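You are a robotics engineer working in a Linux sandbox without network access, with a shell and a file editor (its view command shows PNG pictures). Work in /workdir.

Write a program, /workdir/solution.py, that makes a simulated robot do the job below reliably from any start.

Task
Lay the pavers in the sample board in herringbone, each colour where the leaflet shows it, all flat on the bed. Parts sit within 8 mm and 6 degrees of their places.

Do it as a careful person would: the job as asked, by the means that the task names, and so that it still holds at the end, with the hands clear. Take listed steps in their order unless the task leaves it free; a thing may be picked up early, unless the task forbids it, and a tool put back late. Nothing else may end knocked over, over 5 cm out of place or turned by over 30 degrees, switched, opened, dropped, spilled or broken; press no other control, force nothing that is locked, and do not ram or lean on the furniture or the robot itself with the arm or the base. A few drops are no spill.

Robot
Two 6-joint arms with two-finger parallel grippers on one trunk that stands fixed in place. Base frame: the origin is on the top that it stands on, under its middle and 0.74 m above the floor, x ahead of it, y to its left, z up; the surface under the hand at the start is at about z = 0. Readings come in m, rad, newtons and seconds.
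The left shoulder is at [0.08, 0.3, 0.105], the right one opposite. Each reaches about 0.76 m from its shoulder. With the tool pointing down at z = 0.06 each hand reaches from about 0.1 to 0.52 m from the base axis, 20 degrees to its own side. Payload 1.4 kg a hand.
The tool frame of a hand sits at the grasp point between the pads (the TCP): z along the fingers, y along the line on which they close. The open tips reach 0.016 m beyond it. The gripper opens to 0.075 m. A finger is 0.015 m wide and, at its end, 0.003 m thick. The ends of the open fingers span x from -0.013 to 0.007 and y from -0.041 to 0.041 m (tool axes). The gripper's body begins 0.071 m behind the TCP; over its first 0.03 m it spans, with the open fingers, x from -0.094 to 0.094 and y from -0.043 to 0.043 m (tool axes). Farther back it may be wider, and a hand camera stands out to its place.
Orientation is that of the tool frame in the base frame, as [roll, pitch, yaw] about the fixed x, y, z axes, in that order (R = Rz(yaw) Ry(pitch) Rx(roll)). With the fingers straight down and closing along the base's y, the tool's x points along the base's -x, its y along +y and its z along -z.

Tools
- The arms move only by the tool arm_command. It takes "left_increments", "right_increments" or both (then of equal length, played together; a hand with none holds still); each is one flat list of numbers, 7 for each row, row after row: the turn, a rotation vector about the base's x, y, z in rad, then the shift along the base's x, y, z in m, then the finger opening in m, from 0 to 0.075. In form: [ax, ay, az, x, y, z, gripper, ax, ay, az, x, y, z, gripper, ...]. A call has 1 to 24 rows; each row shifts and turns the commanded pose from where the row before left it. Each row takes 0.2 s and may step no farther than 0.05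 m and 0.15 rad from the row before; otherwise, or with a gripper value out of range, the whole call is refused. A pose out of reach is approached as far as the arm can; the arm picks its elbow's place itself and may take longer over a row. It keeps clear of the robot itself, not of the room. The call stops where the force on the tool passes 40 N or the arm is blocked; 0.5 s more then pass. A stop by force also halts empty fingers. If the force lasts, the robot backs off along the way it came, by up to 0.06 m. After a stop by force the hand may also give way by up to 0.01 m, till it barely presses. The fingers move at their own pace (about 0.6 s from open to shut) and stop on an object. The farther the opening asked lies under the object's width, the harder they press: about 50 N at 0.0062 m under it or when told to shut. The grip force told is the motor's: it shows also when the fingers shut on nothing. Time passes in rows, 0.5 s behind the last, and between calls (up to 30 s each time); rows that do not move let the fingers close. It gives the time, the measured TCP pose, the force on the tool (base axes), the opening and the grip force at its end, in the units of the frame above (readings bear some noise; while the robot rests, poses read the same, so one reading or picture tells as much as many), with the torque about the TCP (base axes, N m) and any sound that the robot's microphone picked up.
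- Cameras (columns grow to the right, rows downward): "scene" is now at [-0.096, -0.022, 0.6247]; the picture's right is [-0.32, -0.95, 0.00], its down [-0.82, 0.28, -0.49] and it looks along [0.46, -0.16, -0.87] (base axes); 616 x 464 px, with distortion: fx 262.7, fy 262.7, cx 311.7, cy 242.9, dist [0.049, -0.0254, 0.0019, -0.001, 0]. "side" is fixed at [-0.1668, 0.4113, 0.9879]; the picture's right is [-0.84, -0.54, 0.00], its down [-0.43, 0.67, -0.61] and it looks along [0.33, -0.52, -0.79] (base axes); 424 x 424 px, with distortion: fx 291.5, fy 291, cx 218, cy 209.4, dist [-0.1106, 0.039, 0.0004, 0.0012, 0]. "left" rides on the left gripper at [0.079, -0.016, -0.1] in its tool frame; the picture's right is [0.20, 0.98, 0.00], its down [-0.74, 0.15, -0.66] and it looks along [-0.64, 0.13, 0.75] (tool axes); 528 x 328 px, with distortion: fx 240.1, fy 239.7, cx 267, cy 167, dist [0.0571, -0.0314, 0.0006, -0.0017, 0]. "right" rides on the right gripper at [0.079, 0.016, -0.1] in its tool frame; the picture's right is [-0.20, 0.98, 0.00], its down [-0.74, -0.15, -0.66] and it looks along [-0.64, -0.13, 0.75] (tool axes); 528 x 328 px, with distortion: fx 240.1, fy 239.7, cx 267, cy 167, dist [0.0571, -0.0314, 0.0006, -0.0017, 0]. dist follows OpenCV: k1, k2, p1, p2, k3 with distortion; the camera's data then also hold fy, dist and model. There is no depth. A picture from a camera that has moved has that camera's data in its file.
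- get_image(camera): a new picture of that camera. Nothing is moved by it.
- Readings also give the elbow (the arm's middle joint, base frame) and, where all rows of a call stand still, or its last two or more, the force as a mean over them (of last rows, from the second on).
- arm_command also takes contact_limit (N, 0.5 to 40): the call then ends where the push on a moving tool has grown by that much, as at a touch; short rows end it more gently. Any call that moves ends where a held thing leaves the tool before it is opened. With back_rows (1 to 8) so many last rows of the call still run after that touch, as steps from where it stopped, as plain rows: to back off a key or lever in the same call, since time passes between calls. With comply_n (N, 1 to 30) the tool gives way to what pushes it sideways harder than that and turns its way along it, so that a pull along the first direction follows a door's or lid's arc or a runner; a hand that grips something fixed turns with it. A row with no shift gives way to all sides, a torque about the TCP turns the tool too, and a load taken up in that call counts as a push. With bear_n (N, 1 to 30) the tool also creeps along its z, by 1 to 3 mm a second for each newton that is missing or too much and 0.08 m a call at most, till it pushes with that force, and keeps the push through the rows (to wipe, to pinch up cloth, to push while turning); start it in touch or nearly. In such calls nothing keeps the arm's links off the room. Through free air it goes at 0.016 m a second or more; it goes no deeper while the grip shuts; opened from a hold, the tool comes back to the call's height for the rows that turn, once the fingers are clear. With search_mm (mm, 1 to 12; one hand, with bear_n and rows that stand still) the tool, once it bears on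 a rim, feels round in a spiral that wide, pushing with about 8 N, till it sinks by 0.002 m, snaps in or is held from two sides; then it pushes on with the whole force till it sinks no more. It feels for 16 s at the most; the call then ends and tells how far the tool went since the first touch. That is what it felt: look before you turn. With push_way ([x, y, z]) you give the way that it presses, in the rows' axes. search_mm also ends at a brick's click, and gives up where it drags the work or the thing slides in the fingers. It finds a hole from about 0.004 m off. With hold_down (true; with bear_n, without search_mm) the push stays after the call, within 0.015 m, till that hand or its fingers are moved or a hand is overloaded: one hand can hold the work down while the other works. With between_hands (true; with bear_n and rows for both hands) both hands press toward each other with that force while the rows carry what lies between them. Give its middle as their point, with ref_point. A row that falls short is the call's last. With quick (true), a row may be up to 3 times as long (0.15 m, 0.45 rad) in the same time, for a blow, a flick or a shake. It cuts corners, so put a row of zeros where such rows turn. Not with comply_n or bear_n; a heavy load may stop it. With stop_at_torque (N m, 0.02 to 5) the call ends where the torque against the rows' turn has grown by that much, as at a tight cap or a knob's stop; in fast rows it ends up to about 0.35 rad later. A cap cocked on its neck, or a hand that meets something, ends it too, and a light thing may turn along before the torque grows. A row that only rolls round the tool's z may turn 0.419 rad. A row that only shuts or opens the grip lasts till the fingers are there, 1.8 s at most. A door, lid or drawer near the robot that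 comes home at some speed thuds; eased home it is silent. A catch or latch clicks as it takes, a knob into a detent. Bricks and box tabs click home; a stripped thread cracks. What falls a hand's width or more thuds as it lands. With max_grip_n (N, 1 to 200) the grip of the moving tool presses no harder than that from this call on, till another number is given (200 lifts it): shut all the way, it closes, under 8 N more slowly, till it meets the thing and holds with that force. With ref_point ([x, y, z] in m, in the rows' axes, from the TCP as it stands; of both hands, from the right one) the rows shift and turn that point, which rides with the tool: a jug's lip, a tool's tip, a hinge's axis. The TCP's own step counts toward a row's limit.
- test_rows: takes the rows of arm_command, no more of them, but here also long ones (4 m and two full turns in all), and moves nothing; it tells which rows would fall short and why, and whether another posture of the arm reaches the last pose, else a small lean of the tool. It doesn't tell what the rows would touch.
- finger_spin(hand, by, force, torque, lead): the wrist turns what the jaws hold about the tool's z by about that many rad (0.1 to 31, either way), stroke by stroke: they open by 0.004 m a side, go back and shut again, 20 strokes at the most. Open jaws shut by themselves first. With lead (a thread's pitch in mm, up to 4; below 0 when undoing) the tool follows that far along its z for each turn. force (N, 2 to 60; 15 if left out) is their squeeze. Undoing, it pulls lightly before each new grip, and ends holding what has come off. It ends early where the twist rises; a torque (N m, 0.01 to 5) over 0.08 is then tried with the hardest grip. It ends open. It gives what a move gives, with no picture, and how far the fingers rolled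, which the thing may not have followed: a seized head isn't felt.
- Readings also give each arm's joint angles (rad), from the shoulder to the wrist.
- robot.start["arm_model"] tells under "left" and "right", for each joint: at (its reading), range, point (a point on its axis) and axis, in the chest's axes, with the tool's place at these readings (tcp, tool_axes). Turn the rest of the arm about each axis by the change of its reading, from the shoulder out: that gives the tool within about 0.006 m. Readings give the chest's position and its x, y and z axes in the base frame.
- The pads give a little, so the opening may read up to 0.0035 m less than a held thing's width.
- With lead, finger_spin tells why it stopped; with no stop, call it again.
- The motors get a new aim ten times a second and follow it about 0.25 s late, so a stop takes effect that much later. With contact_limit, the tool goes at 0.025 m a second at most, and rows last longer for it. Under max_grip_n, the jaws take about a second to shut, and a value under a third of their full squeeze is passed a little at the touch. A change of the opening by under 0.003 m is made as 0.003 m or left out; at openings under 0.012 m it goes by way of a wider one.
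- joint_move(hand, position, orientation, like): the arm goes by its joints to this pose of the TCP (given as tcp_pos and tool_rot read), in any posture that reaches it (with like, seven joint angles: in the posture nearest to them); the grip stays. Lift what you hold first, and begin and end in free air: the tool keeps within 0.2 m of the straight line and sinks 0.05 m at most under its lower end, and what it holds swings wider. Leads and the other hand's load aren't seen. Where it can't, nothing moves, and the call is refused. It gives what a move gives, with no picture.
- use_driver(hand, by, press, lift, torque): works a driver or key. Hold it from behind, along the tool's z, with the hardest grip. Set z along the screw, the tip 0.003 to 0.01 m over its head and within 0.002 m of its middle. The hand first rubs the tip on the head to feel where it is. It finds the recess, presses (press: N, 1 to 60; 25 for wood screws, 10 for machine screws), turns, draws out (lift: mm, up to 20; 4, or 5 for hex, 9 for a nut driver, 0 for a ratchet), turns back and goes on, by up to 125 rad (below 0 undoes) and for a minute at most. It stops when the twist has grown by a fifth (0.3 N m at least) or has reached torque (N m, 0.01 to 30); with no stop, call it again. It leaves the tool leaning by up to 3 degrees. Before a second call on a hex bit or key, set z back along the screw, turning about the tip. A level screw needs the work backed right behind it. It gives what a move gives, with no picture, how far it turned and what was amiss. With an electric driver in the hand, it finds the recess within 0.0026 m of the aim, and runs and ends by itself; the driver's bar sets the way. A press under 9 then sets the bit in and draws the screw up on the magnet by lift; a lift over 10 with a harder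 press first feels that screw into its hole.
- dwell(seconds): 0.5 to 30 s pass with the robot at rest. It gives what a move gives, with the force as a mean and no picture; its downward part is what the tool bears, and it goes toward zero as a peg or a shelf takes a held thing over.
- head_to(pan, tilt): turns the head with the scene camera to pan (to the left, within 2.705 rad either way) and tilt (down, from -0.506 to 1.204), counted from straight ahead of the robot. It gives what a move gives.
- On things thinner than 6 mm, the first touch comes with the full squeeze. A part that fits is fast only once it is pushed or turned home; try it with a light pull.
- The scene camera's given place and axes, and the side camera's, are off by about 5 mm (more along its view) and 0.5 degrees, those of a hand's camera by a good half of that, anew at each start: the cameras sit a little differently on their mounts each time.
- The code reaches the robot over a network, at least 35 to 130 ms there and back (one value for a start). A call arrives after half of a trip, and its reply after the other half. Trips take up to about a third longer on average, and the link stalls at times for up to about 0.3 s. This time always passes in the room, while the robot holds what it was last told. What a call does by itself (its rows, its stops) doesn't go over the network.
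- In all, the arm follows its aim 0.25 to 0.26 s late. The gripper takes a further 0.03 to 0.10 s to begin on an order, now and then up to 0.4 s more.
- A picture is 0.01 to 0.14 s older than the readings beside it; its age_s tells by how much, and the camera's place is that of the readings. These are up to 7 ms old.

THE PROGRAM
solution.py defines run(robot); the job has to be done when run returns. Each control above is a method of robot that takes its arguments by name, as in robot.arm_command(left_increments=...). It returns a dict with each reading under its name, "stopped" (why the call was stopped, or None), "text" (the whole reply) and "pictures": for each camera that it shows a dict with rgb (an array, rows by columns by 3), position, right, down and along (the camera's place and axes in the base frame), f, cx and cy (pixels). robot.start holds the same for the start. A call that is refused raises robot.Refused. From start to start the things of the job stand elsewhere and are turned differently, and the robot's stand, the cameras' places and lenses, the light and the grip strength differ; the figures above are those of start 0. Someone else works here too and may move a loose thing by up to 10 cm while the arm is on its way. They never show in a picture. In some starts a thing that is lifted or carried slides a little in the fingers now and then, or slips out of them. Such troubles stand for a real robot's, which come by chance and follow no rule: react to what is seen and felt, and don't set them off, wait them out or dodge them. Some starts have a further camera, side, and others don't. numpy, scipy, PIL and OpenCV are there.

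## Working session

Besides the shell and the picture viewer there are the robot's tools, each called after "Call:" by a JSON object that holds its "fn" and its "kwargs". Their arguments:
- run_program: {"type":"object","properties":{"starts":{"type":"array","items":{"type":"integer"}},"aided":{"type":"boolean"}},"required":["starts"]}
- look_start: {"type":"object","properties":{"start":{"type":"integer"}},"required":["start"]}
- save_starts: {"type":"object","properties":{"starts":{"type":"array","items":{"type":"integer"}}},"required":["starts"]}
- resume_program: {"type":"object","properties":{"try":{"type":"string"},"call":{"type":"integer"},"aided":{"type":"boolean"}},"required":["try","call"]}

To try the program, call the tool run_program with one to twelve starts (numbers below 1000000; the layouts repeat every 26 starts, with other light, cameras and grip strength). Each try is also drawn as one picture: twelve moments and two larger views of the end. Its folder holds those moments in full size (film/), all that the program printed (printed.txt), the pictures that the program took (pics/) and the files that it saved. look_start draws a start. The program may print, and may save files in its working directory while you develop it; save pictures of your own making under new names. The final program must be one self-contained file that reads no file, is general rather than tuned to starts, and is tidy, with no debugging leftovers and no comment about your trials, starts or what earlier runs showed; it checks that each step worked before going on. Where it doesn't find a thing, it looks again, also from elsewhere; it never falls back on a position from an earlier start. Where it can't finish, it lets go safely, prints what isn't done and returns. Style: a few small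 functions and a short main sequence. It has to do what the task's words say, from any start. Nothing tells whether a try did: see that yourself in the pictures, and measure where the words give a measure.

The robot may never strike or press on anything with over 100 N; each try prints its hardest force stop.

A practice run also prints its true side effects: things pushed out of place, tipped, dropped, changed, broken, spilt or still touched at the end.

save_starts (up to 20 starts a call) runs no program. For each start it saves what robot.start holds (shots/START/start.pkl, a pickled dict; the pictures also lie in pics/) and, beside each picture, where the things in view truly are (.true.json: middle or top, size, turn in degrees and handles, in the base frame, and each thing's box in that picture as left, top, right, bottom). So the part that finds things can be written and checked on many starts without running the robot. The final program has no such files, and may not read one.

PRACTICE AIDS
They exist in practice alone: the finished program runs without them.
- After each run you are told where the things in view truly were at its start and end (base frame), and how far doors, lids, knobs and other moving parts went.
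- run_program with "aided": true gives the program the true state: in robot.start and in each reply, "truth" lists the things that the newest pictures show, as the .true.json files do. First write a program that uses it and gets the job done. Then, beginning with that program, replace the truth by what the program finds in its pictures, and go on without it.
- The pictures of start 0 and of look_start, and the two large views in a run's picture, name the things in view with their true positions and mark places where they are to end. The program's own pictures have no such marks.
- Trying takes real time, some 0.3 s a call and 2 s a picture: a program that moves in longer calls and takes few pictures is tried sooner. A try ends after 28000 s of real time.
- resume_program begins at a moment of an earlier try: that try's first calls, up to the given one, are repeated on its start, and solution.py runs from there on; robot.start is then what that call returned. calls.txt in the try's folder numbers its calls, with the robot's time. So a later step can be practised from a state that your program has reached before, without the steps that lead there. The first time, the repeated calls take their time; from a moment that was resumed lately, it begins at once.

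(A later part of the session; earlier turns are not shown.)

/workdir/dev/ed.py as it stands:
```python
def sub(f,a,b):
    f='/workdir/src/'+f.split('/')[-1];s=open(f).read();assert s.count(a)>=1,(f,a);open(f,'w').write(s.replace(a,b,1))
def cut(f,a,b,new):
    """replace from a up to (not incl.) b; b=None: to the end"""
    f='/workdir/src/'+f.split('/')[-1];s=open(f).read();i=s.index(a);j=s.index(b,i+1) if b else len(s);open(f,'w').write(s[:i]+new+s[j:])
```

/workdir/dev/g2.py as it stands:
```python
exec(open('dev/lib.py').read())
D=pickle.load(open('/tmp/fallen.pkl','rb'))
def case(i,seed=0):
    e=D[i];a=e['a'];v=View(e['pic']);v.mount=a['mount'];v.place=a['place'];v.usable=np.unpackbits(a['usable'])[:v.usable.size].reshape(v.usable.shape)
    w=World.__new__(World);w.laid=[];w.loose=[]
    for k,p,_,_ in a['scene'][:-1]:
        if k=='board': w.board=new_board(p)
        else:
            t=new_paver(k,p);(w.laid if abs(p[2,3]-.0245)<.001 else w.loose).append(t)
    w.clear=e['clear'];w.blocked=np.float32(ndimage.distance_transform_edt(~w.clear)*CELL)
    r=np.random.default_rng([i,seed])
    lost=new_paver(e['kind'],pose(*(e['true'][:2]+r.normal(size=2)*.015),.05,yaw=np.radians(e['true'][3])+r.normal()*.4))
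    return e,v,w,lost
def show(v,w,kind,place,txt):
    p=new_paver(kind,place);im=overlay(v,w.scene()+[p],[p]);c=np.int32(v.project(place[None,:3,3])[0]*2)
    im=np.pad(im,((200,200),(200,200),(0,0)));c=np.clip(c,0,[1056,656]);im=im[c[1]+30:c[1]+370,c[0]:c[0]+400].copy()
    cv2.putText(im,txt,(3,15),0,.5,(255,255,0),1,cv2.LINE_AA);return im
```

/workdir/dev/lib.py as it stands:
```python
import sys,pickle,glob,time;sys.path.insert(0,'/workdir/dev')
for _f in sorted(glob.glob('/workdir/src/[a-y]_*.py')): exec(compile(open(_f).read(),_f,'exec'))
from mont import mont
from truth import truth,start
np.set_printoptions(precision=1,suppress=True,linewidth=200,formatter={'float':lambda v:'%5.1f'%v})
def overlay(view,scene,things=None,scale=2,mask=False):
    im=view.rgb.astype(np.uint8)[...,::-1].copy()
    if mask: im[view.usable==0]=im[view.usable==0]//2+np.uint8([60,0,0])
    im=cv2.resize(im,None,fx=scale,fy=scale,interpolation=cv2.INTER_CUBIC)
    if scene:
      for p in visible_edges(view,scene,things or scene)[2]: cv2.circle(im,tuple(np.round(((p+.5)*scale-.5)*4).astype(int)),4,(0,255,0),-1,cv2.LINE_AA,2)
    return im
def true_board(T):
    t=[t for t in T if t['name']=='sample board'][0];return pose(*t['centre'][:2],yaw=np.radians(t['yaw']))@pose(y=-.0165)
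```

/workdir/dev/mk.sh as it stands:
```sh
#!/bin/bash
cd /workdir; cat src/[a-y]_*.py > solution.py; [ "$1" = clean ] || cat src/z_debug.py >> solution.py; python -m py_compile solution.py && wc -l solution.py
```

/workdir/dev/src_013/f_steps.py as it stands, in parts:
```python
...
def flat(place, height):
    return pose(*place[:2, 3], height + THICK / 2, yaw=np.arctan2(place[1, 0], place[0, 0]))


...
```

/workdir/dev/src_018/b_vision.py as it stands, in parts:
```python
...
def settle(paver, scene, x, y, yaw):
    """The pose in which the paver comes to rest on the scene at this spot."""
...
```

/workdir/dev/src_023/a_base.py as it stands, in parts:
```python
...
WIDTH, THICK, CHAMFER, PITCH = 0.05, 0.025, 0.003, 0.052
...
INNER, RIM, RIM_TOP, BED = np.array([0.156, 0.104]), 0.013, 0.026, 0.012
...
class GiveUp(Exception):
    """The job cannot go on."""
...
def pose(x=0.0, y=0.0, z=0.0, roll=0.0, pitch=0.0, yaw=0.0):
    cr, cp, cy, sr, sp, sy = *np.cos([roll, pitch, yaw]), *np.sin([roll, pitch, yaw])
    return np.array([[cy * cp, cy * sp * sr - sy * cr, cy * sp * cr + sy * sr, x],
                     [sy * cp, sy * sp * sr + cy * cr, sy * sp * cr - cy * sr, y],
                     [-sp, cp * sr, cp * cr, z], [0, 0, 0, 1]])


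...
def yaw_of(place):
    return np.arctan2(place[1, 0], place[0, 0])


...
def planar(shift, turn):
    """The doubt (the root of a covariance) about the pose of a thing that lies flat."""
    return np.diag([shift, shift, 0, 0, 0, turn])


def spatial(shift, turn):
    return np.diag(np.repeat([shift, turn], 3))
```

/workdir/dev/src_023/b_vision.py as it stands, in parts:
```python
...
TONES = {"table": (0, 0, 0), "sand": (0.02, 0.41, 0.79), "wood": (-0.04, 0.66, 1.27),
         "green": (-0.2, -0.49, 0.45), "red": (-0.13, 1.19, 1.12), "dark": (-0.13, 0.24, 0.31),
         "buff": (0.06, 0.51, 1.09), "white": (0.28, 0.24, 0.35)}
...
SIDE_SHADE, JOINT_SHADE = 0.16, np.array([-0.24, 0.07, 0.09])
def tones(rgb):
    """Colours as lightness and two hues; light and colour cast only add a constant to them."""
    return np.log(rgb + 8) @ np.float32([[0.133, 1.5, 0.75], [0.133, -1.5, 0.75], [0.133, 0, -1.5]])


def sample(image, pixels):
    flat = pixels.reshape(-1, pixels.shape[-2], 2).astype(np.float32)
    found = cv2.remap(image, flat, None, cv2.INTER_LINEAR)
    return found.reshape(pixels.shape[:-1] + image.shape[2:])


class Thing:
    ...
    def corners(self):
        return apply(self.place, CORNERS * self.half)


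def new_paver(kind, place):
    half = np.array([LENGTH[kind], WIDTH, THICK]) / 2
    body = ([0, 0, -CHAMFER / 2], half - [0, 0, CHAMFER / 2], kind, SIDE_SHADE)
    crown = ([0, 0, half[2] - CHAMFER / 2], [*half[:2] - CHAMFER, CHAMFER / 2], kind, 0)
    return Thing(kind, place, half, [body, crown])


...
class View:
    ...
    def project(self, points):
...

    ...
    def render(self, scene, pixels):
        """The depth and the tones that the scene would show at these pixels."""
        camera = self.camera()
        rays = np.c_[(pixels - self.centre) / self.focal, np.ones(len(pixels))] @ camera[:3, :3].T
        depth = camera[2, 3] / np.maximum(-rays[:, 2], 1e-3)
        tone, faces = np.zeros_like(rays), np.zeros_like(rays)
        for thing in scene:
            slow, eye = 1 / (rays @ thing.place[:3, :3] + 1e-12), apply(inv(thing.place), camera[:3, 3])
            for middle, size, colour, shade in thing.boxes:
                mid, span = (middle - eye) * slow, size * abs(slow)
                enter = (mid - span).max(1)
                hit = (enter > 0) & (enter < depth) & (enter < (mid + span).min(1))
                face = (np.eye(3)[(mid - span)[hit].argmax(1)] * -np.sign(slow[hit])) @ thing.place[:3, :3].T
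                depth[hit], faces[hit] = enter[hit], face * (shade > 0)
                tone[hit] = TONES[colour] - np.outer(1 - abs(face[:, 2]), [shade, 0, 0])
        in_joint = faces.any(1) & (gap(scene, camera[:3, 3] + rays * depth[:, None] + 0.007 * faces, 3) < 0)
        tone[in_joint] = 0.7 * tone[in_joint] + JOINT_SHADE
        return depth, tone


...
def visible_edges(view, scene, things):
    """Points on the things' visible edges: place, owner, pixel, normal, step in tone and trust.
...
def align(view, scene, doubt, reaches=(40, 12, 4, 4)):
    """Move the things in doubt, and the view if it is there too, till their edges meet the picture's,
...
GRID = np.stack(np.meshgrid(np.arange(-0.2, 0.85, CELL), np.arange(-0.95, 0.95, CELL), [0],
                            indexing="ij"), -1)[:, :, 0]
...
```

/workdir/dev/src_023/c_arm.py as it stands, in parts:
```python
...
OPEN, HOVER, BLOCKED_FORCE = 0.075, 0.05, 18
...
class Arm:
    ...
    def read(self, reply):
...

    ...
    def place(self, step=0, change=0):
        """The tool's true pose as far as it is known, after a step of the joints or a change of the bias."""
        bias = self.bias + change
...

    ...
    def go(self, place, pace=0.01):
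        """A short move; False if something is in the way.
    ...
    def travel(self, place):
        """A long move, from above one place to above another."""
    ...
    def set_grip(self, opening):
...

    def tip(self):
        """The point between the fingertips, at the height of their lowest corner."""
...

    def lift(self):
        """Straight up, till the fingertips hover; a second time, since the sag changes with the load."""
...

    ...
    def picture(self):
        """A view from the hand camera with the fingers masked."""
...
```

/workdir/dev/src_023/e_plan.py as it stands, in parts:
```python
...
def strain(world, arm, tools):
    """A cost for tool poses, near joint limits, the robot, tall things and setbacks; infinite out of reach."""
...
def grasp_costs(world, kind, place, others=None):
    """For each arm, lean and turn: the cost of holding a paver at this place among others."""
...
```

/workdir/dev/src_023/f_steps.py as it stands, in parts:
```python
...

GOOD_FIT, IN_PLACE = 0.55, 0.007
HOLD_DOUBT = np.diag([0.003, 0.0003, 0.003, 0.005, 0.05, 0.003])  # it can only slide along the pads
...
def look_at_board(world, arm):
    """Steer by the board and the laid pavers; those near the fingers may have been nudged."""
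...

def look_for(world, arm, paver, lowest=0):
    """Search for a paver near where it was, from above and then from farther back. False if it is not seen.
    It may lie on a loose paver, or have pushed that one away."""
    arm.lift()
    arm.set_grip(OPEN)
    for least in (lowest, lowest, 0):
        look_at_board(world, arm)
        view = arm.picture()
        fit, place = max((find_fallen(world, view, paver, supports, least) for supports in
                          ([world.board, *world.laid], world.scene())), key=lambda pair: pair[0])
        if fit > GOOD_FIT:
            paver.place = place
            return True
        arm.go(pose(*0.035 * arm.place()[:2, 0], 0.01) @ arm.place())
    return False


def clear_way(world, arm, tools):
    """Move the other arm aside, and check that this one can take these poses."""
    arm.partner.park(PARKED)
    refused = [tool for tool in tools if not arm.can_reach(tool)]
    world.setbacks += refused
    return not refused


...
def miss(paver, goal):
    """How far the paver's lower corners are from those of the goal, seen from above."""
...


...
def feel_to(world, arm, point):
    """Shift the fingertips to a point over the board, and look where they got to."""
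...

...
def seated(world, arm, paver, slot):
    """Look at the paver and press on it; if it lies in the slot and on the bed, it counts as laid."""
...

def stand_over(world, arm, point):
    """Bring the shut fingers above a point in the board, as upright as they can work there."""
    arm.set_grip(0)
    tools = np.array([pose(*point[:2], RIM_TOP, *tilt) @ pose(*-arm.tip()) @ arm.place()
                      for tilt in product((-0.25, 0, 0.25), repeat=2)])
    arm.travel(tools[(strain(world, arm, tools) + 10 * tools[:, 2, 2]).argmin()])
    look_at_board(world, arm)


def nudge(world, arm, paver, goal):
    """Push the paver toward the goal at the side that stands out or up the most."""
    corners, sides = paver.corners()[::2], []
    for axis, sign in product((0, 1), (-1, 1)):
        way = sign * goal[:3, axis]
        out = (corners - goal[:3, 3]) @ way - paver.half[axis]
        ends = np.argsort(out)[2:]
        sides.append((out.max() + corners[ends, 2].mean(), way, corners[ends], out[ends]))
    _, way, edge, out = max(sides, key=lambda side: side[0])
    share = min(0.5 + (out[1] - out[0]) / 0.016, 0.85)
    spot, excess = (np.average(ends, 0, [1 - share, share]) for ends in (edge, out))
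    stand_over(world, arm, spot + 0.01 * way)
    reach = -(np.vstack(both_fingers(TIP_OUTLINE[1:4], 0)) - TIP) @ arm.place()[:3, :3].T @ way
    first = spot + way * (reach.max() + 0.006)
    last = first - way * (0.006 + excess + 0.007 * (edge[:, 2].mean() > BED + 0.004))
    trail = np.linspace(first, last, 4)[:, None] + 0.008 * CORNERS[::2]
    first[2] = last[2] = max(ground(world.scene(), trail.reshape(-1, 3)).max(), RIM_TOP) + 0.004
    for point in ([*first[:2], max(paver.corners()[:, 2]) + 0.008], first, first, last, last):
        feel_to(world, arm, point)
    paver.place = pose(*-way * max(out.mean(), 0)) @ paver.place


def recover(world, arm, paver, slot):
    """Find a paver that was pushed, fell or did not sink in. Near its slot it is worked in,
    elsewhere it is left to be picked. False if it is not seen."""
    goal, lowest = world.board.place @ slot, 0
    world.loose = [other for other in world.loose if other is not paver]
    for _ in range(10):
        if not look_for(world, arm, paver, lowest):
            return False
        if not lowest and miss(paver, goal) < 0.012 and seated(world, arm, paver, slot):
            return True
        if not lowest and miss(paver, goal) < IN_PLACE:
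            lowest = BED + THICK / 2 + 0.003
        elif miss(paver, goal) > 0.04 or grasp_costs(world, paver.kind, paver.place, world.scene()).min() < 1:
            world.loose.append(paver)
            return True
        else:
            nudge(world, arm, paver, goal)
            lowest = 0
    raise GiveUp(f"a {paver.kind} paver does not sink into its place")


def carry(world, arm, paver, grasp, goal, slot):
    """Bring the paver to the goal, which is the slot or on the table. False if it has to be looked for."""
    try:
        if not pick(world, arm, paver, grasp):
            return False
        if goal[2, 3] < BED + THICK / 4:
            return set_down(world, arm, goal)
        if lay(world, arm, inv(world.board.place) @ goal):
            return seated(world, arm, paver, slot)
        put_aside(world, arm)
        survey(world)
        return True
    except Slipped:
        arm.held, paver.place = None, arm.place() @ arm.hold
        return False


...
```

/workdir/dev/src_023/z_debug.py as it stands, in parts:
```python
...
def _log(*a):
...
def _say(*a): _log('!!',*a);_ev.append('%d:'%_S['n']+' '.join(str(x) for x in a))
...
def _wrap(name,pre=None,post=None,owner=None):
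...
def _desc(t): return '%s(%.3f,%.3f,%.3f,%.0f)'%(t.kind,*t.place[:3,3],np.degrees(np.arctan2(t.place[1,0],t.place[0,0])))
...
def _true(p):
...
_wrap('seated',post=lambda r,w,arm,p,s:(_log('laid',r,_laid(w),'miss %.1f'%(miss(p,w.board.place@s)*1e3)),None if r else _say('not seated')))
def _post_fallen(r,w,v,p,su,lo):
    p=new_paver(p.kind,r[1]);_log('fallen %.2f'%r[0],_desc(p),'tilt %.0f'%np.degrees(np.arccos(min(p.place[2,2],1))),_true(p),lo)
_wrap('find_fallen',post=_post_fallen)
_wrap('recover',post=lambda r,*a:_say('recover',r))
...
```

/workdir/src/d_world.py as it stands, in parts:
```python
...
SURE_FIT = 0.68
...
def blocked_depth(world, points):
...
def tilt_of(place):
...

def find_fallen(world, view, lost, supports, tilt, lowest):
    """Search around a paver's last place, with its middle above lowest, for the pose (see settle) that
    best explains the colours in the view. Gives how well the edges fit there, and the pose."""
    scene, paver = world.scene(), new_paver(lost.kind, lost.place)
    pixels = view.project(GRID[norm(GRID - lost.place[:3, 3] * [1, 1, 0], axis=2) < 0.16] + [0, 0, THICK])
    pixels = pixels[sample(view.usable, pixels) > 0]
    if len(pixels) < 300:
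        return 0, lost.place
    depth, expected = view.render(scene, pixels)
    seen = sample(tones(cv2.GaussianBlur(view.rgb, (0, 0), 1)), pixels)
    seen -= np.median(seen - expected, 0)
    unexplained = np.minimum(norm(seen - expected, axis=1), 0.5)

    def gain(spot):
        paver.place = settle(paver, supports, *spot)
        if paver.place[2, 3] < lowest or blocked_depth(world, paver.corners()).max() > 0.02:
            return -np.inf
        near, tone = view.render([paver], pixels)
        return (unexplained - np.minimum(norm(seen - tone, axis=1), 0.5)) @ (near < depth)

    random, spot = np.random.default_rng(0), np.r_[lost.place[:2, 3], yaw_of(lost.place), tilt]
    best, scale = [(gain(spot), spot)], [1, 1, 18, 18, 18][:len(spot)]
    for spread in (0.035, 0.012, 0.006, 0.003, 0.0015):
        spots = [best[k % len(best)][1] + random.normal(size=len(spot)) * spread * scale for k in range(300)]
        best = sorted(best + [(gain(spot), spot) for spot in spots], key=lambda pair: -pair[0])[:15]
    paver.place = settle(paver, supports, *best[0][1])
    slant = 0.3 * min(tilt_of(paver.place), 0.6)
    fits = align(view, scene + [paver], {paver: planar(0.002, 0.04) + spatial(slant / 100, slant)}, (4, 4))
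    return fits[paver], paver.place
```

View /tmp/a.png

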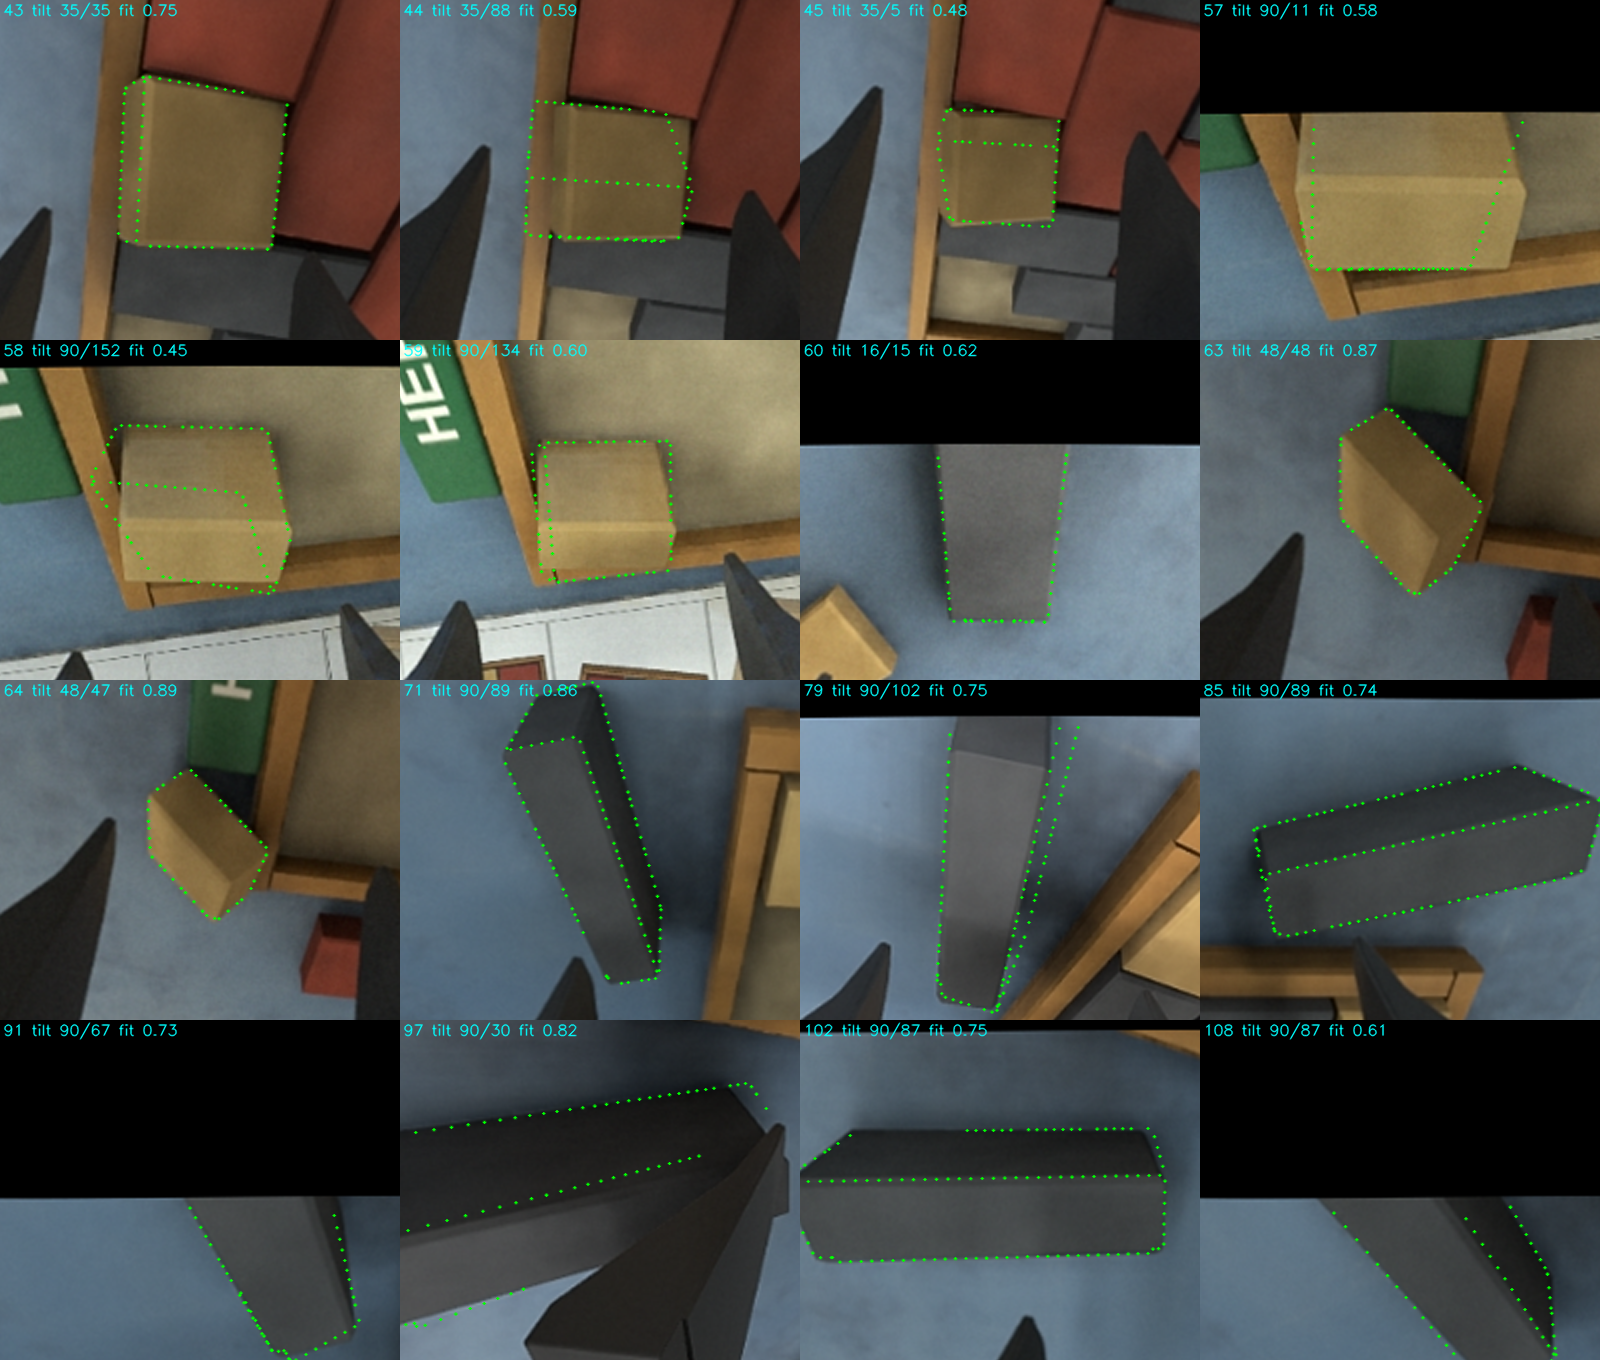

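```bash
cd /workdir; python - <<'E'
exec(open('dev/ed.py').read())
sub('b_vision.py','''                tone[hit] = TONES[colour] - np.outer(1 - abs(face[:, 2]), [shade, 0, 0])''',
'''                upward = face[:, 2] if shade else thing.place[2, 2]
                tone[hit] = TONES[colour] - np.outer(1 - abs(upward), [SIDE_SHADE, 0, 0])''')
E
cat > dev/g5.py <<'E'
exec(open('dev/g2.py').read())
import multiprocessing as mp
def cands(world, view, lost, mode, lowest=0):
    scene, paver = world.scene(), new_paver(lost.kind, lost.place)
    supports=scene
    pixels = view.project(GRID[norm(GRID - lost.place[:3, 3] * [1, 1, 0], axis=2) < 0.16] + [0, 0, THICK])
    pixels = pixels[sample(view.usable, pixels) > 0]
    depth, expected = view.render(scene, pixels)
    seen = sample(tones(cv2.GaussianBlur(view.rgb, (0, 0), 1)), pixels)
    seen -= np.median(seen - expected, 0)
    unexplained = np.minimum(norm(seen - expected, axis=1), 0.5)
    def g(place):
        paver.place=place
        near, tone = view.render([paver], pixels)
        return (unexplained - np.minimum(norm(seen - tone, axis=1), 0.5)) @ (near < depth)
    def gain(spot):
        paver.place = settle(paver, supports, *spot)
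        if paver.place[2, 3] < lowest or blocked_depth(world, paver.corners()).max() > 0.02:
            return -np.inf
        return g(paver.place)
    tilt,scale={0:([],[1,1,18]),1:([np.pi/2,0],[1,1,36,0,0]),2:([0,0],[1,1,18,14,14])}[mode]
    random, spot = np.random.default_rng(0), np.r_[lost.place[:2, 3], yaw_of(lost.place), tilt]
    best= [(gain(spot), spot)];out=[]
    for r,spread in enumerate((0.035, 0.012, 0.006, 0.003, 0.0015)):
        spots = [best[k % len(best)][1] + random.normal(size=len(spot)) * spread * scale for k in range(300)]
        best = sorted(best + [(gain(spot), spot) for spot in spots], key=lambda pair: -pair[0])[:15]
        if r in (1,4):
            for rank,(g0,s) in enumerate(best[:8 if r==1 else 1]):
              for reaches in ([(12,4,4)] if r==1 else [(4,4),(12,4,4)]):
                paver.place = settle(paver, supports, *s)
                slant = 0.3 * tilt_of(paver.place) if mode!=1 else 0.01
                d=planar(0.002, 0.04) if mode!=1 else np.diag([.003,0,.003,0,.06,0])
                fit = align(view, scene + [paver], {paver: d + spatial(slant / 100, slant)}, reaches)[paver]
                n=len(visible_edges(view,scene+[paver],[paver])[0])
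                px=view.project(paver.corners());share=((px>0)&(px<[528,328])).all(1).mean()
                out.append(dict(mode=mode,r=r,rank=rank,reach=reaches[0],g0=g0,g=g(paver.place),fit=fit,n=n,share=share,place=paver.place))
    return out
def one(i):
    e,v,w,lost=case(i)
    return [c for m in range(3) for c in cands(w,v,lost,m)]
t0=time.time();R=mp.Pool(2).map(one,range(len(D)),1);pickle.dump(R,open('/tmp/cands.pkl','wb'));print(time.time()-t0)
E
OMP_NUM_THREADS=1 OPENBLAS_NUM_THREADS=1 nohup python dev/g5.py > /tmp/g5.out 2>&1 &
sleep 570; cat /tmp/g5.out
```

```text
(no output)
```

```bash
sleep 200; cat /tmp/g5.out; pgrep -f g5.py | wc -l
```

```text
702.2342994213104
0
```

```bash
cd /workdir; cat > dev/g6.py <<'E'
exec(open('dev/g2.py').read())
R=pickle.load(open('/tmp/cands.pkl','rb'))
def ok(e,c):
    t=np.degrees(tilt_of(c['place']));t=min(t,180-t);T=min(e['tilt'],180-e['tilt'])
    return abs(t-T)<8 and norm(c['place'][:3,3]-e['true'][:3])<(.018 if 'start7' in e['d'] else .0125)
def ev(name,sel,score,verbose=False):
    bad=[];low=[]
    for i,(e,C) in enumerate(zip(D,R)):
        C=[c for c in C if sel(c)];gm=max(max(c['g'] for c in C),1);c=max(C,key=lambda c:score(c,gm))
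        if not ok(e,c): bad.append('%d(%d/%d m%d f%.2f s%.2f)'%(i,e['tilt'],np.degrees(tilt_of(c['place'])),c['mode'],c['fit'],c['share']))
        elif c['fit']<.55: low.append(i)
    print(name,len(bad),len(low),low,' '.join(bad) if verbose else '')
print('none ok',[i for i,(e,C) in enumerate(zip(D,R)) if not any(ok(e,c) for c in C)])
for nm,sel in (('old',lambda c:c['r']==4 and c['reach']==4 and c['mode']==0),('fin4',lambda c:c['r']==4 and c['reach']==4),('fin12',lambda c:c['r']==4 and c['reach']==12),('top8',lambda c:c['r']==1),('all',lambda c:c['reach']==12)):
    for sn,sc in (('fit',lambda c,gm:c['fit']),('fit-m',lambda c,gm:c['fit']-.05*c['mode']),('g',lambda c,gm:c['g']),('fit+g',lambda c,gm:c['fit']+c['g']/gm),('fit+g-m',lambda c,gm:c['fit']+c['g']/gm-.05*c['mode'])):
        ev(nm+' '+sn,sel,sc,sn=='fit+g-m' and nm!='old')
E
python dev/g6.py
```

```text
none ok [6]
old fit 43 5 [5, 30, 31, 63, 76] 
old fit-m 43 5 [5, 30, 31, 63, 76] 
old g 43 5 [5, 30, 31, 63, 76] 
old fit+g 43 5 [5, 30, 31, 63, 76] 
old fit+g-m 43 5 [5, 30, 31, 63, 76] 
fin4 fit 11 4 [5, 31, 88, 97] 
fin4 fit-m 9 4 [5, 31, 88, 97] 
fin4 g 20 4 [30, 76, 88, 97] 
fin4 fit+g 13 3 [31, 88, 97] 
fin4 fit+g-m 10 4 [5, 31, 88, 97] 6(0/28 m2 f0.43 s1.00) 10(0/15 m0 f0.57 s1.00) 25(0/25 m0 f0.61 s1.00) 30(0/48 m2 f0.57 s0.50) 43(35/46 m2 f0.77 s1.00) 45(35/90 m1 f0.42 s1.00) 55(0/12 m0 f0.76 s0.50) 57(90/48 m2 f0.54 s1.00) 59(90/51 m2 f0.61 s1.00) 92(90/96 m2 f0.84 s0.50)
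fin12 fit 12 1 [88] 
fin12 fit-m 9 3 [31, 76, 88] 
fin12 g 18 3 [30, 76, 88] 
fin12 fit+g 12 1 [88] 
fin12 fit+g-m 10 3 [31, 76, 88] 5(0/43 m2 f0.53 s1.00) 6(0/10 m2 f0.58 s1.00) 10(0/14 m0 f0.60 s1.00) 25(0/25 m0 f0.60 s1.00) 30(0/47 m2 f0.58 s0.50) 45(35/90 m1 f0.42 s1.00) 55(0/10 m0 f0.86 s0.50) 57(90/48 m2 f0.66 s1.00) 59(90/51 m2 f0.64 s1.00) 92(90/94 m2 f0.84 s0.50)
top8 fit 16 0 [] 
top8 fit-m 12 2 [5, 59] 
top8 g 20 5 [2, 30, 31, 97, 106] 
top8 fit+g 12 0 [] 
top8 fit+g-m 12 0 [] 0(0/4 m2 f0.88 s0.50) 5(0/41 m2 f0.56 s1.00) 6(0/8 m0 f0.57 s1.00) 13(0/6 m0 f0.81 s0.50) 23(0/11 m0 f0.85 s0.88) 24(0/10 m0 f0.75 s1.00) 31(0/2 m0 f0.75 s1.00) 32(0/4 m0 f0.77 s1.00) 44(35/24 m0 f0.64 s1.00) 57(90/48 m2 f0.70 s0.50) 59(90/59 m2 f0.54 s1.00) 76(0/21 m0 f0.53 s1.00)
all fit 12 0 [] 
all fit-m 11 0 [] 
all g 21 5 [30, 31, 88, 97, 106] 
all fit+g 10 0 [] 
all fit+g-m 10 0 [] 0(0/4 m2 f0.88 s0.50) 5(0/41 m2 f0.56 s1.00) 6(0/8 m0 f0.57 s1.00) 23(0/11 m0 f0.85 s0.88) 24(0/10 m0 f0.75 s1.00) 31(0/2 m0 f0.75 s1.00) 32(0/4 m0 f0.77 s1.00) 57(90/48 m2 f0.66 s1.00) 59(90/51 m2 f0.64 s1.00) 76(0/21 m0 f0.53 s1.00)
```

```bash
cd /workdir; python - <<'E'
exec(open('dev/ed.py').read())
cut('d_world.py','def find_fallen',None,'''def colour_gain(view, scene, spot):
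    """A function that tells how much better the colours around a spot are explained with one more paver."""
    pixels = view.project(GRID[norm(GRID[..., :2] - spot, axis=2) < 0.16] + [0, 0, THICK])
    pixels = pixels[sample(view.usable, pixels) > 0]
    if len(pixels) < 300:
        return lambda paver: 0
    depth, expected = view.render(scene, pixels)
    seen = sample(tones(cv2.GaussianBlur(view.rgb, (0, 0), 1)), pixels)
    seen -= np.median(seen - expected, 0)
    unexplained = np.minimum(norm(seen - expected, axis=1), 0.5)

    def gain(paver):
        near, tone = view.render([paver], pixels)
        return (unexplained - np.minimum(norm(seen - tone, axis=1), 0.5)) @ (near < depth)

    return gain


def best_near(value, spot, scale):
    """Search at random, ever more closely, for the spot of the highest value."""
    random, best = np.random.default_rng(0), [(value(spot), spot)]
    for spread in (0.035, 0.012, 0.006, 0.003, 0.0015):
        spots = [best[k % len(best)][1] + random.normal(size=len(spot)) * spread * scale for k in range(300)]
        best = sorted(best + [(value(spot), spot) for spot in spots], key=lambda pair: -pair[0])[:15]
    return best[0]


def fallen_poses(world, view, lost, lowest):
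    """Where the view may show a lost paver, with its middle above lowest, and how well that fits: lying
    with or without loose pavers under it, standing on its side either way round, or wedged."""
    scene, paver = world.scene(), new_paver(lost.kind, lost.place)
    gain = colour_gain(view, scene, lost.place[:2, 3])

    def value(spot):
        paver.place = settle(paver, supports, *spot)
        possible = paver.place[2, 3] > lowest and blocked_depth(world, paver.corners()).max() < 0.02
        return gain(paver) if possible else -np.inf

    for supports, tilt, scale, handicap in (([world.board, *world.laid], [], [1, 1, 18], 0),
                                            (scene, [], [1, 1, 18], 0),
                                            (scene, [np.pi / 2, 0], [1, 1, 36, 0, 0], 0.05),
                                            (scene, [0, 0], [1, 1, 18, 14, 14], 0.1)):
        best, spot = best_near(value, np.r_[lost.place[:2, 3], yaw_of(lost.place), tilt], scale)
        place, fits = settle(paver, supports, *spot), []
        slant = 0.3 * tilt_of(place)
        doubt = np.diag([0.003, 0, 0.003, 0, 0.06, 0]) if any(tilt) else planar(0.002, 0.04) + spatial(slant / 100, slant)
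        for paver.place in [place, place @ pose(pitch=np.pi)][:1 + any(tilt)]:
            fits.append((align(view, scene + [paver], {paver: doubt}, (4, 4))[paver] - handicap, paver.place, best))
        yield max(fits, key=lambda pair: pair[0]) + (fits,)
''')
E
cat > dev/g7.py <<'E'
exec(open('dev/g2.py').read())
import multiprocessing as mp
def one(i):
    e,v,w,lost=case(i)
    A=list(fallen_poses(w,v,lost,0))
    s='%3d t%3d | '%(i,e['tilt'])+' | '.join('%.2f t%3d e%2.0f g%3.0f'%(f,np.degrees(tilt_of(p)),norm(p[:3,3]-e['true'][:3])*1e3,g) for f,p,g,_ in A)
    if e['tilt']==90: s+=' twin '+' '.join('%.2f@%d'%(f,np.degrees(np.arctan2(p[1,2],p[0,2]))) for f,p,g in sorted(A[2][3],key=lambda a:-a[0]))
    else:
        f,p,_,_=max(A,key=lambda a:a[0]);w.loose.append(new_paver(e['kind'],p))
        lost.kind=['red','dark','buff'][i%3];lost=new_paver(lost.kind,lost.place)
        s+=' absent '+lost.kind+' '+' '.join('%.2f g%3.0f'%(f,g) for f,p,g,_ in fallen_poses(w,v,lost,0))
    return s
I=[int(x) for x in sys.argv[1:]] or range(len(D))
for s in mp.Pool(2).imap(one,I): print(s,flush=True)
E
OMP_NUM_THREADS=1 OPENBLAS_NUM_THREADS=1 timeout 570 python dev/g7.py 57 58 59 71 72 73 79 80 81 82 83 84 85 86 87 88 89 90 91 92 93 94 95 96 99 100 101 102 103 104 105 106 107 $(seq 0 2 56)
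```

```text
 57 t 90 | 0.61 t  8 e10 g  9 | 0.61 t  8 e10 g  9 | 0.62 t 90 e11 g 12 | 0.44 t 48 e 6 g 17 twin 0.62@-10 0.56@169
 58 t 90 | 0.38 t  0 e14 g 32 | 0.38 t  0 e14 g 32 | 0.54 t 90 e11 g 36 | 0.28 t 29 e 4 g 36 twin 0.54@-10 0.49@169
 59 t 90 | 0.44 t  9 e 6 g 27 | 0.44 t  9 e 6 g 27 | 0.50 t 90 e12 g 29 | 0.51 t 51 e 5 g 32 twin 0.50@-7 0.49@168
 71 t 90 | 0.31 t  0 e21 g 71 | 0.31 t  0 e21 g 71 | 0.79 t 90 e14 g 99 | 0.32 t 23 e19 g 76 twin 0.79@99 0.64@-80
 72 t 90 | 0.37 t  0 e21 g 63 | 0.37 t  0 e21 g 63 | 0.79 t 90 e14 g 92 | 0.19 t 43 e15 g 73 twin 0.79@99 0.66@-79
 73 t 90 | 0.33 t  0 e26 g 58 | 0.33 t  0 e26 g 58 | 0.73 t 90 e13 g 90 | 0.31 t 68 e23 g 82 twin 0.73@99 0.68@-80
 79 t 90 | 0.30 t  0 e33 g 54 | 0.30 t  0 e33 g 54 | 0.70 t 90 e13 g 75 | 0.39 t 66 e35 g 65 twin 0.70@99 0.59@-80
 80 t 90 | 0.32 t  0 e39 g 56 | 0.32 t  0 e39 g 56 | 0.64 t 90 e12 g 79 | 0.30 t 35 e27 g 64 twin 0.64@99 0.61@-80
 81 t 90 | 0.36 t  0 e38 g 55 | 0.36 t  0 e38 g 55 | 0.66 t 90 e12 g 77 | 0.26 t 61 e19 g 67 twin 0.66@99 0.60@-80
 82 t 90 | 0.26 t  0 e22 g 55 | 0.26 t  0 e22 g 55 | 0.75 t 90 e14 g 84 | 0.42 t 17 e21 g 58 twin 0.75@99 0.64@-80
 83 t 90 | 0.30 t  0 e24 g 45 | 0.30 t  0 e24 g 45 | 0.73 t 90 e14 g 75 | 0.67 t 90 e13 g 73 twin 0.73@99 0.65@-80
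 84 t 90 | 0.27 t  0 e26 g 44 | 0.27 t  0 e26 g 44 | 0.66 t 90 e14 g 73 | 0.42 t 74 e26 g 72 twin 0.66@99 0.66@-80
 85 t 90 | 0.44 t  0 e29 g 59 | 0.44 t  0 e29 g 59 | 0.61 t 90 e13 g 73 | 0.49 t 89 e14 g 74 twin 0.61@-80 0.52@98
 86 t 90 | 0.48 t  0 e29 g 67 | 0.48 t  0 e29 g 67 | 0.70 t 90 e12 g 81 | 0.27 t 32 e18 g 74 twin 0.70@-80 0.67@99
 87 t 90 | 0.65 t  0 e29 g 65 | 0.65 t  0 e29 g 65 | 0.73 t 90 e15 g 76 | 0.29 t 15 e25 g 66 twin 0.73@99 0.69@-80
 88 t 90 | 0.39 t  0 e29 g 54 | 0.39 t  0 e29 g 54 | 0.59 t 90 e13 g 63 | 0.27 t  1 e28 g 53 twin 0.59@-80 0.47@99
 89 t 90 | 0.35 t  0 e27 g 66 | 0.35 t  0 e27 g 66 | 0.66 t 90 e14 g 74 | 0.27 t 19 e19 g 70 twin 0.66@99 0.65@-80
 90 t 90 | 0.52 t  0 e29 g 57 | 0.52 t  0 e29 g 57 | 0.74 t 90 e14 g 67 | 0.38 t 17 e17 g 61 twin 0.74@99 0.74@-80
 91 t 90 | 0.44 t  0 e33 g 30 | 0.44 t  0 e33 g 30 | 0.80 t 90 e16 g 43 | 0.33 t 18 e21 g 30 twin 0.80@98 0.60@-81
 92 t 90 | 0.46 t  0 e37 g 51 | 0.46 t  0 e37 g 51 | 0.81 t 90 e16 g 65 | 0.74 t 96 e21 g 64 twin 0.81@98 0.62@-81
 93 t 90 | 0.37 t  0 e40 g 63 | 0.37 t  0 e40 g 63 | 0.83 t 90 e16 g 83 | 0.48 t 57 e44 g 72 twin 0.83@98 0.61@-80
 94 t 90 | 0.44 t  0 e24 g 34 | 0.44 t  0 e24 g 34 | 0.79 t 90 e15 g 41 | 0.35 t 32 e27 g 34 twin 0.79@99 0.62@-81
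 95 t 90 | 0.38 t  0 e27 g 51 | 0.38 t  0 e27 g 51 | 0.80 t 90 e15 g 66 | 0.39 t 86 e26 g 58 twin 0.80@99 0.62@-80
 96 t 90 | 0.24 t  0 e24 g 53 | 0.24 t  0 e24 g 53 | 0.71 t 90 e15 g 80 | 0.36 t 16 e23 g 53 twin 0.71@99 0.63@-80
 99 t 90 | 0.37 t  0 e32 g 43 | 0.37 t  0 e32 g 43 | 0.62 t 90 e13 g 67 | 0.31 t 29 e27 g 44 twin 0.62@99 0.55@-80
100 t 90 | 0.48 t  0 e38 g 41 | 0.48 t  0 e38 g 41 | 0.59 t 90 e13 g 66 | 0.34 t 78 e27 g 51 twin 0.59@99 0.57@-80
101 t 90 | 0.39 t  0 e34 g 39 | 0.39 t  0 e34 g 39 | 0.60 t 90 e12 g 65 | 0.52 t 92 e17 g 52 twin 0.60@-80 0.59@99
102 t 90 | 0.23 t  0 e13 g 55 | 0.23 t  0 e13 g 55 | 0.58 t 90 e12 g 87 | 0.27 t 48 e22 g 59 twin 0.58@100 0.54@-79
103 t 90 | 0.47 t  0 e13 g 78 | 0.47 t  0 e13 g 78 | 0.83 t 90 e10 g109 | 0.41 t 33 e 9 g 89 twin 0.83@-79 0.79@99
104 t 90 | 0.52 t  0 e13 g 76 | 0.52 t  0 e13 g 76 | 0.83 t 90 e11 g100 | 0.39 t 19 e 8 g 82 twin 0.83@-79 0.81@100
105 t 90 | 0.48 t  0 e18 g 39 | 0.48 t  0 e18 g 39 | 0.51 t 90 e12 g 47 | 0.43 t 22 e 9 g 41 twin 0.51@100 0.48@-80
106 t 90 | 0.22 t  0 e23 g 54 | 0.22 t  0 e23 g 54 | 0.55 t 90 e10 g 69 | 0.46 t 47 e15 g 63 twin 0.55@-80 0.47@99
107 t 90 | 0.40 t  0 e29 g 69 | 0.40 t  0 e29 g 69 | 0.66 t 90 e13 g 84 | 0.52 t 86 e11 g 78 twin 0.66@99 0.60@-81
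  0 t  0 | 0.56 t  0 e 3 g 41 | 0.56 t  0 e 3 g 41 | 0.38 t 90 e20 g 38 | 0.54 t  1 e 3 g 42 absent red 0.00 g  0 0.00 g  0 -0.05 g  0 -0.10 g  0
  2 t  0 | 0.75 t  0 e10 g 73 | 0.75 t  0 e10 g 73 | 0.18 t 90 e19 g 53 | 0.51 t  4 e12 g 71 absent buff 0.64 g  2 0.00 g  0 -0.05 g  0 -0.10 g  0
  4 t  0 | 0.89 t  0 e 1 g158 | 0.89 t  0 e 1 g158 | 0.27 t 90 e31 g130 | 0.78 t  1 e 1 g157 absent dark 0.15 g 22 0.33 g 23 0.23 g  3 0.33 g 31
  6 t  0 | 0.22 t 31 e16 g196 | 0.22 t 31 e16 g196 | 0.17 t 90 e17 g181 | 0.33 t 28 e28 g232 absent red 0.00 g  0 0.45 g  0 0.04 g  0 -0.04 g  0
  8 t  0 | 0.77 t  0 e 2 g167 | 0.77 t  0 e 2 g167 | 0.16 t 90 e61 g121 | 0.57 t  3 e 6 g165 absent buff 0.00 g  0 0.00 g  0 -0.05 g  0 -0.10 g  0
 10 t  0 | 0.57 t 15 e10 g151 | 0.57 t 15 e10 g151 | 0.10 t 90 e28 g 91 | 0.52 t 27 e18 g152 absent dark 0.84 g  1 0.19 g -2 -0.05 g  0 -0.10 g  0
 12 t  0 | 0.88 t  0 e 5 g163 | 0.88 t  0 e 5 g163 | 0.20 t 90 e66 g123 | 0.64 t  7 e 8 g159 absent red 0.00 g  0 0.00 g  0 -0.05 g  0 -0.10 g  0
 14 t  0 | 0.87 t  0 e 6 g 87 | 0.87 t  0 e 6 g 87 | 0.24 t 90 e14 g 64 | 0.75 t 16 e 6 g 86 absent buff 0.00 g  0 0.00 g  0 -0.05 g  0 -0.10 g  0
 16 t  0 | 0.71 t  0 e 3 g 88 | 0.71 t  0 e 3 g 88 | 0.06 t 90 e26 g 48 | 0.61 t  0 e 3 g 86 absent dark 0.00 g  0 0.00 g  0 -0.05 g  0 -0.10 g  0
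 18 t 34 | 0.70 t 34 e 5 g168 | 0.70 t 34 e 5 g168 | 0.26 t 90 e44 g143 | 0.31 t 25 e 4 g166 absent red 0.17 g  6 0.30 g 10 0.12 g  5 0.14 g 15
 20 t  8 | 0.76 t  8 e 6 g149 | 0.76 t  8 e 6 g149 | 0.13 t 90 e27 g 96 | 0.61 t  9 e 5 g149 absent buff 0.00 g  0 0.00 g  0 -0.05 g  0 -0.10 g  1
 22 t  0 | 0.84 t  0 e 4 g 51 | 0.84 t  0 e 4 g 51 | 0.33 t 90 e15 g 44 | 0.75 t  7 e 6 g 52 absent dark 0.00 g  0 0.00 g  0 -0.05 g  0 0.22 g 13
 24 t  0 | 0.76 t  0 e 6 g 45 | 0.76 t  0 e 6 g 45 | 0.23 t 90 e29 g 35 | 0.42 t 29 e 9 g 45 absent red 0.00 g  0 0.00 g  0 -0.05 g  0 -0.10 g  0
 26 t  0 | 0.87 t  0 e 7 g 79 | 0.87 t  0 e 7 g 79 | 0.27 t 90 e19 g 63 | 0.43 t 10 e 7 g 75 absent buff 0.00 g  0 0.00 g  0 -0.05 g  0 -0.10 g  0
 28 t  0 | 0.79 t  0 e 5 g152 | 0.79 t  0 e 5 g152 | 0.35 t 90 e55 g 94 | 0.53 t 15 e15 g142 absent dark 0.00 g  0 0.00 g  0 -0.05 g  0 -0.10 g  0
 30 t  0 | 0.42 t  0 e 5 g140 | 0.42 t  0 e 5 g140 | 0.14 t 90 e61 g118 | 0.47 t 48 e46 g136 absent red 0.36 g  4 0.00 g  0 -0.05 g  0 -0.10 g  0
 32 t  0 | 0.56 t  0 e 6 g153 | 0.56 t  0 e 6 g153 | 0.26 t 90 e52 g 93 | 0.50 t  8 e14 g148 absent buff 0.52 g  0 0.00 g  0 -0.05 g  0 -0.10 g  0
 34 t  0 | 0.84 t  0 e 5 g158 | 0.84 t  0 e 5 g158 | 0.09 t 90 e39 g101 | 0.41 t 14 e15 g149 absent dark 0.00 g  0 0.00 g  0 -0.05 g  0 -0.10 g  0
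 36 t  8 | 0.88 t  7 e 5 g183 | 0.88 t  7 e 5 g183 | 0.10 t 90 e21 g120 | 0.48 t  2 e 7 g183 absent red 0.00 g  0 0.00 g  0 -0.05 g  0 -0.10 g  0
```

```bash
cd /workdir; python - <<'E'
exec(open('dev/ed.py').read())
cut('d_world.py','def fallen_poses',None,'''def fallen_poses(world, view, lost, lowest):
    """Where the view may show a lost paver with its middle above lowest, and how well the edges fit there:
    lying with or without loose pavers under it, standing on its side either way round, or wedged."""
    scene, paver = world.scene(), new_paver(lost.kind, lost.place)
    gain = colour_gain(view, scene, lost.place[:2, 3])

    def value(spot):
        paver.place = settle(paver, supports, *spot)
        possible = paver.place[2, 3] > lowest and blocked_depth(world, paver.corners()).max() < 0.02
        return gain(paver) if possible else -np.inf

    for supports, tilt, scale, handicap in (([world.board, *world.laid], [], [1, 1, 18], 0),
                                            (scene, [], [1, 1, 18], 0),
                                            (scene, [np.pi / 2, 0], [1, 1, 36, 0, 0], 0.05),
                                            (scene, [0, 0], [1, 1, 18, 14, 14], 0.1)):
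        best, spot = best_near(value, np.r_[lost.place[:2, 3], yaw_of(lost.place), tilt], scale)
        place = settle(paver, supports, *spot)
        if any(tilt):
            places, doubt = [place, place @ pose(pitch=np.pi)], np.diag([0.003, 0, 0.003, 0, 0.06, 0])
        else:
            places, doubt = [place], planar(0.002, 0.04) + spatial(0.003, 0.3) * tilt_of(place)
        pavers = [new_paver(lost.kind, place) for place in places if best > 5]
        fits = {p: align(view, scene + [p], {p: doubt}, (4, 4))[p] - handicap for p in pavers}
        yield from ((fits[p], p.place) for p in sorted(fits, key=fits.get, reverse=True))
''')
cut('f_steps.py','def look_for','def clear_way','''def look_for(world, arm, paver, lowest=0):
    """Search for a paver near where it was, from above and then from farther back. False if it is not seen."""
    arm.lift()
    arm.set_grip(OPEN)
    best = 0, paver.place
    for least, enough in ((lowest, SURE_FIT), (lowest, GOOD_FIT), (0, GOOD_FIT)):
        look_at_board(world, arm)
        for found in fallen_poses(world, arm.picture(), paver, least):
            best = max(best, found, key=lambda pair: pair[0])
            if best[0] > SURE_FIT:
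                break
        if best[0] > enough:
            paver.place = best[1]
            return True
        arm.go(pose(*0.035 * arm.place()[:2, 0], 0.01) @ arm.place())
    return False


''')
cut('f_steps.py','def stand_over','def nudge','''def stand_over(world, arm, point):
    """Bring the shut fingers above a point, as upright as they can work there."""
    arm.set_grip(0)
    tools = np.array([pose(*point, *tilt) @ pose(*-arm.tip()) @ arm.place()
                      for tilt in product((-0.25, 0, 0.25), repeat=2)])
    arm.travel(tools[(strain(world, arm, tools) + 10 * tools[:, 2, 2]).argmin()])
    look_at_board(world, arm)


def sweep(world, arm, paver, first, last):
    """Bring the fingertips down beside the paver to one point, and push on to another."""
    for point in ([*first[:2], max(paver.corners()[:, 2]) + 0.008], first, first, last, last):
        feel_to(world, arm, point)


def topple(world, arm, paver):
    """Push a paver that stands on its side over onto its sole."""
    way = -np.r_[paver.place[:2, 2], 0] / norm(paver.place[:2, 2])
    top = np.r_[paver.place[:2, 3], max(paver.corners()[:, 2]) - 0.01]
    stand_over(world, arm, top - 0.035 * way)
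    sweep(world, arm, paver, top - 0.035 * way, top + 0.015 * way)
    paver.place = flat(pose(*0.035 * way) @ paver.place, 0)


''')
sub('f_steps.py','stand_over(world, arm, spot + 0.01 * way)','stand_over(world, arm, [*(spot + 0.01 * way)[:2], RIM_TOP])')
sub('f_steps.py','''    for point in ([*first[:2], max(paver.corners()[:, 2]) + 0.008], first, first, last, last):
        feel_to(world, arm, point)
    paver.place = pose(*-way''','''    sweep(world, arm, paver, first, last)
    paver.place = pose(*-way''')
cut('f_steps.py','def recover','def carry','''def recover(world, arm, paver, slot):
    """Find a paver that was pushed, fell or did not sink in. Near its slot it is worked in,
    elsewhere it is left to be picked. False if it is not seen."""
    goal, lowest = world.board.place @ slot, 0
    world.loose = [other for other in world.loose if other is not paver]
    for _ in range(10):
        if not look_for(world, arm, paver, lowest):
            return False
        seems_in, lowest = not lowest and miss(paver, goal) < 0.012, 0
        if tilt_of(paver.place) > STEEP:
            topple(world, arm, paver)
        elif seems_in and seated(world, arm, paver, slot):
            return True
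        elif seems_in and miss(paver, goal) < IN_PLACE:
            lowest = BED + THICK / 2 + 0.003
        elif miss(paver, goal) > 0.04 or grasp_costs(world, paver.kind, paver.place, world.scene()).min() < 1:
            world.loose.append(paver)
            return True
        else:
            nudge(world, arm, paver, goal)
    raise GiveUp(f"a {paver.kind} paver does not sink into its place")


''')
sub('f_steps.py','GOOD_FIT, IN_PLACE = 0.55, 0.007','GOOD_FIT, IN_PLACE, STEEP = 0.55, 0.007, 1.0')
sub('z_debug.py','''def _post_fallen(r,w,v,p,su,lo):
    p=new_paver(p.kind,r[1]);_log('fallen %.2f'%r[0],_desc(p),'tilt %.0f'%np.degrees(np.arccos(min(p.place[2,2],1))),_true(p),lo)
_wrap('find_fallen',post=_post_fallen)''','''_fallen=fallen_poses
def fallen_poses(w,v,p,lo):
    for r in _fallen(w,v,p,lo):
        q=new_paver(p.kind,r[1]);_log('fallen %.2f'%r[0],_desc(q),'tilt %.0f'%np.degrees(tilt_of(q.place)),_true(q),lo);yield r
_wrap('topple',pre=lambda *a:_say('topple'))''')
E
dev/mk.sh; grep -n "RIM_TOP, \*tilt" src/*.py
```

```text
1521 solution.py
```

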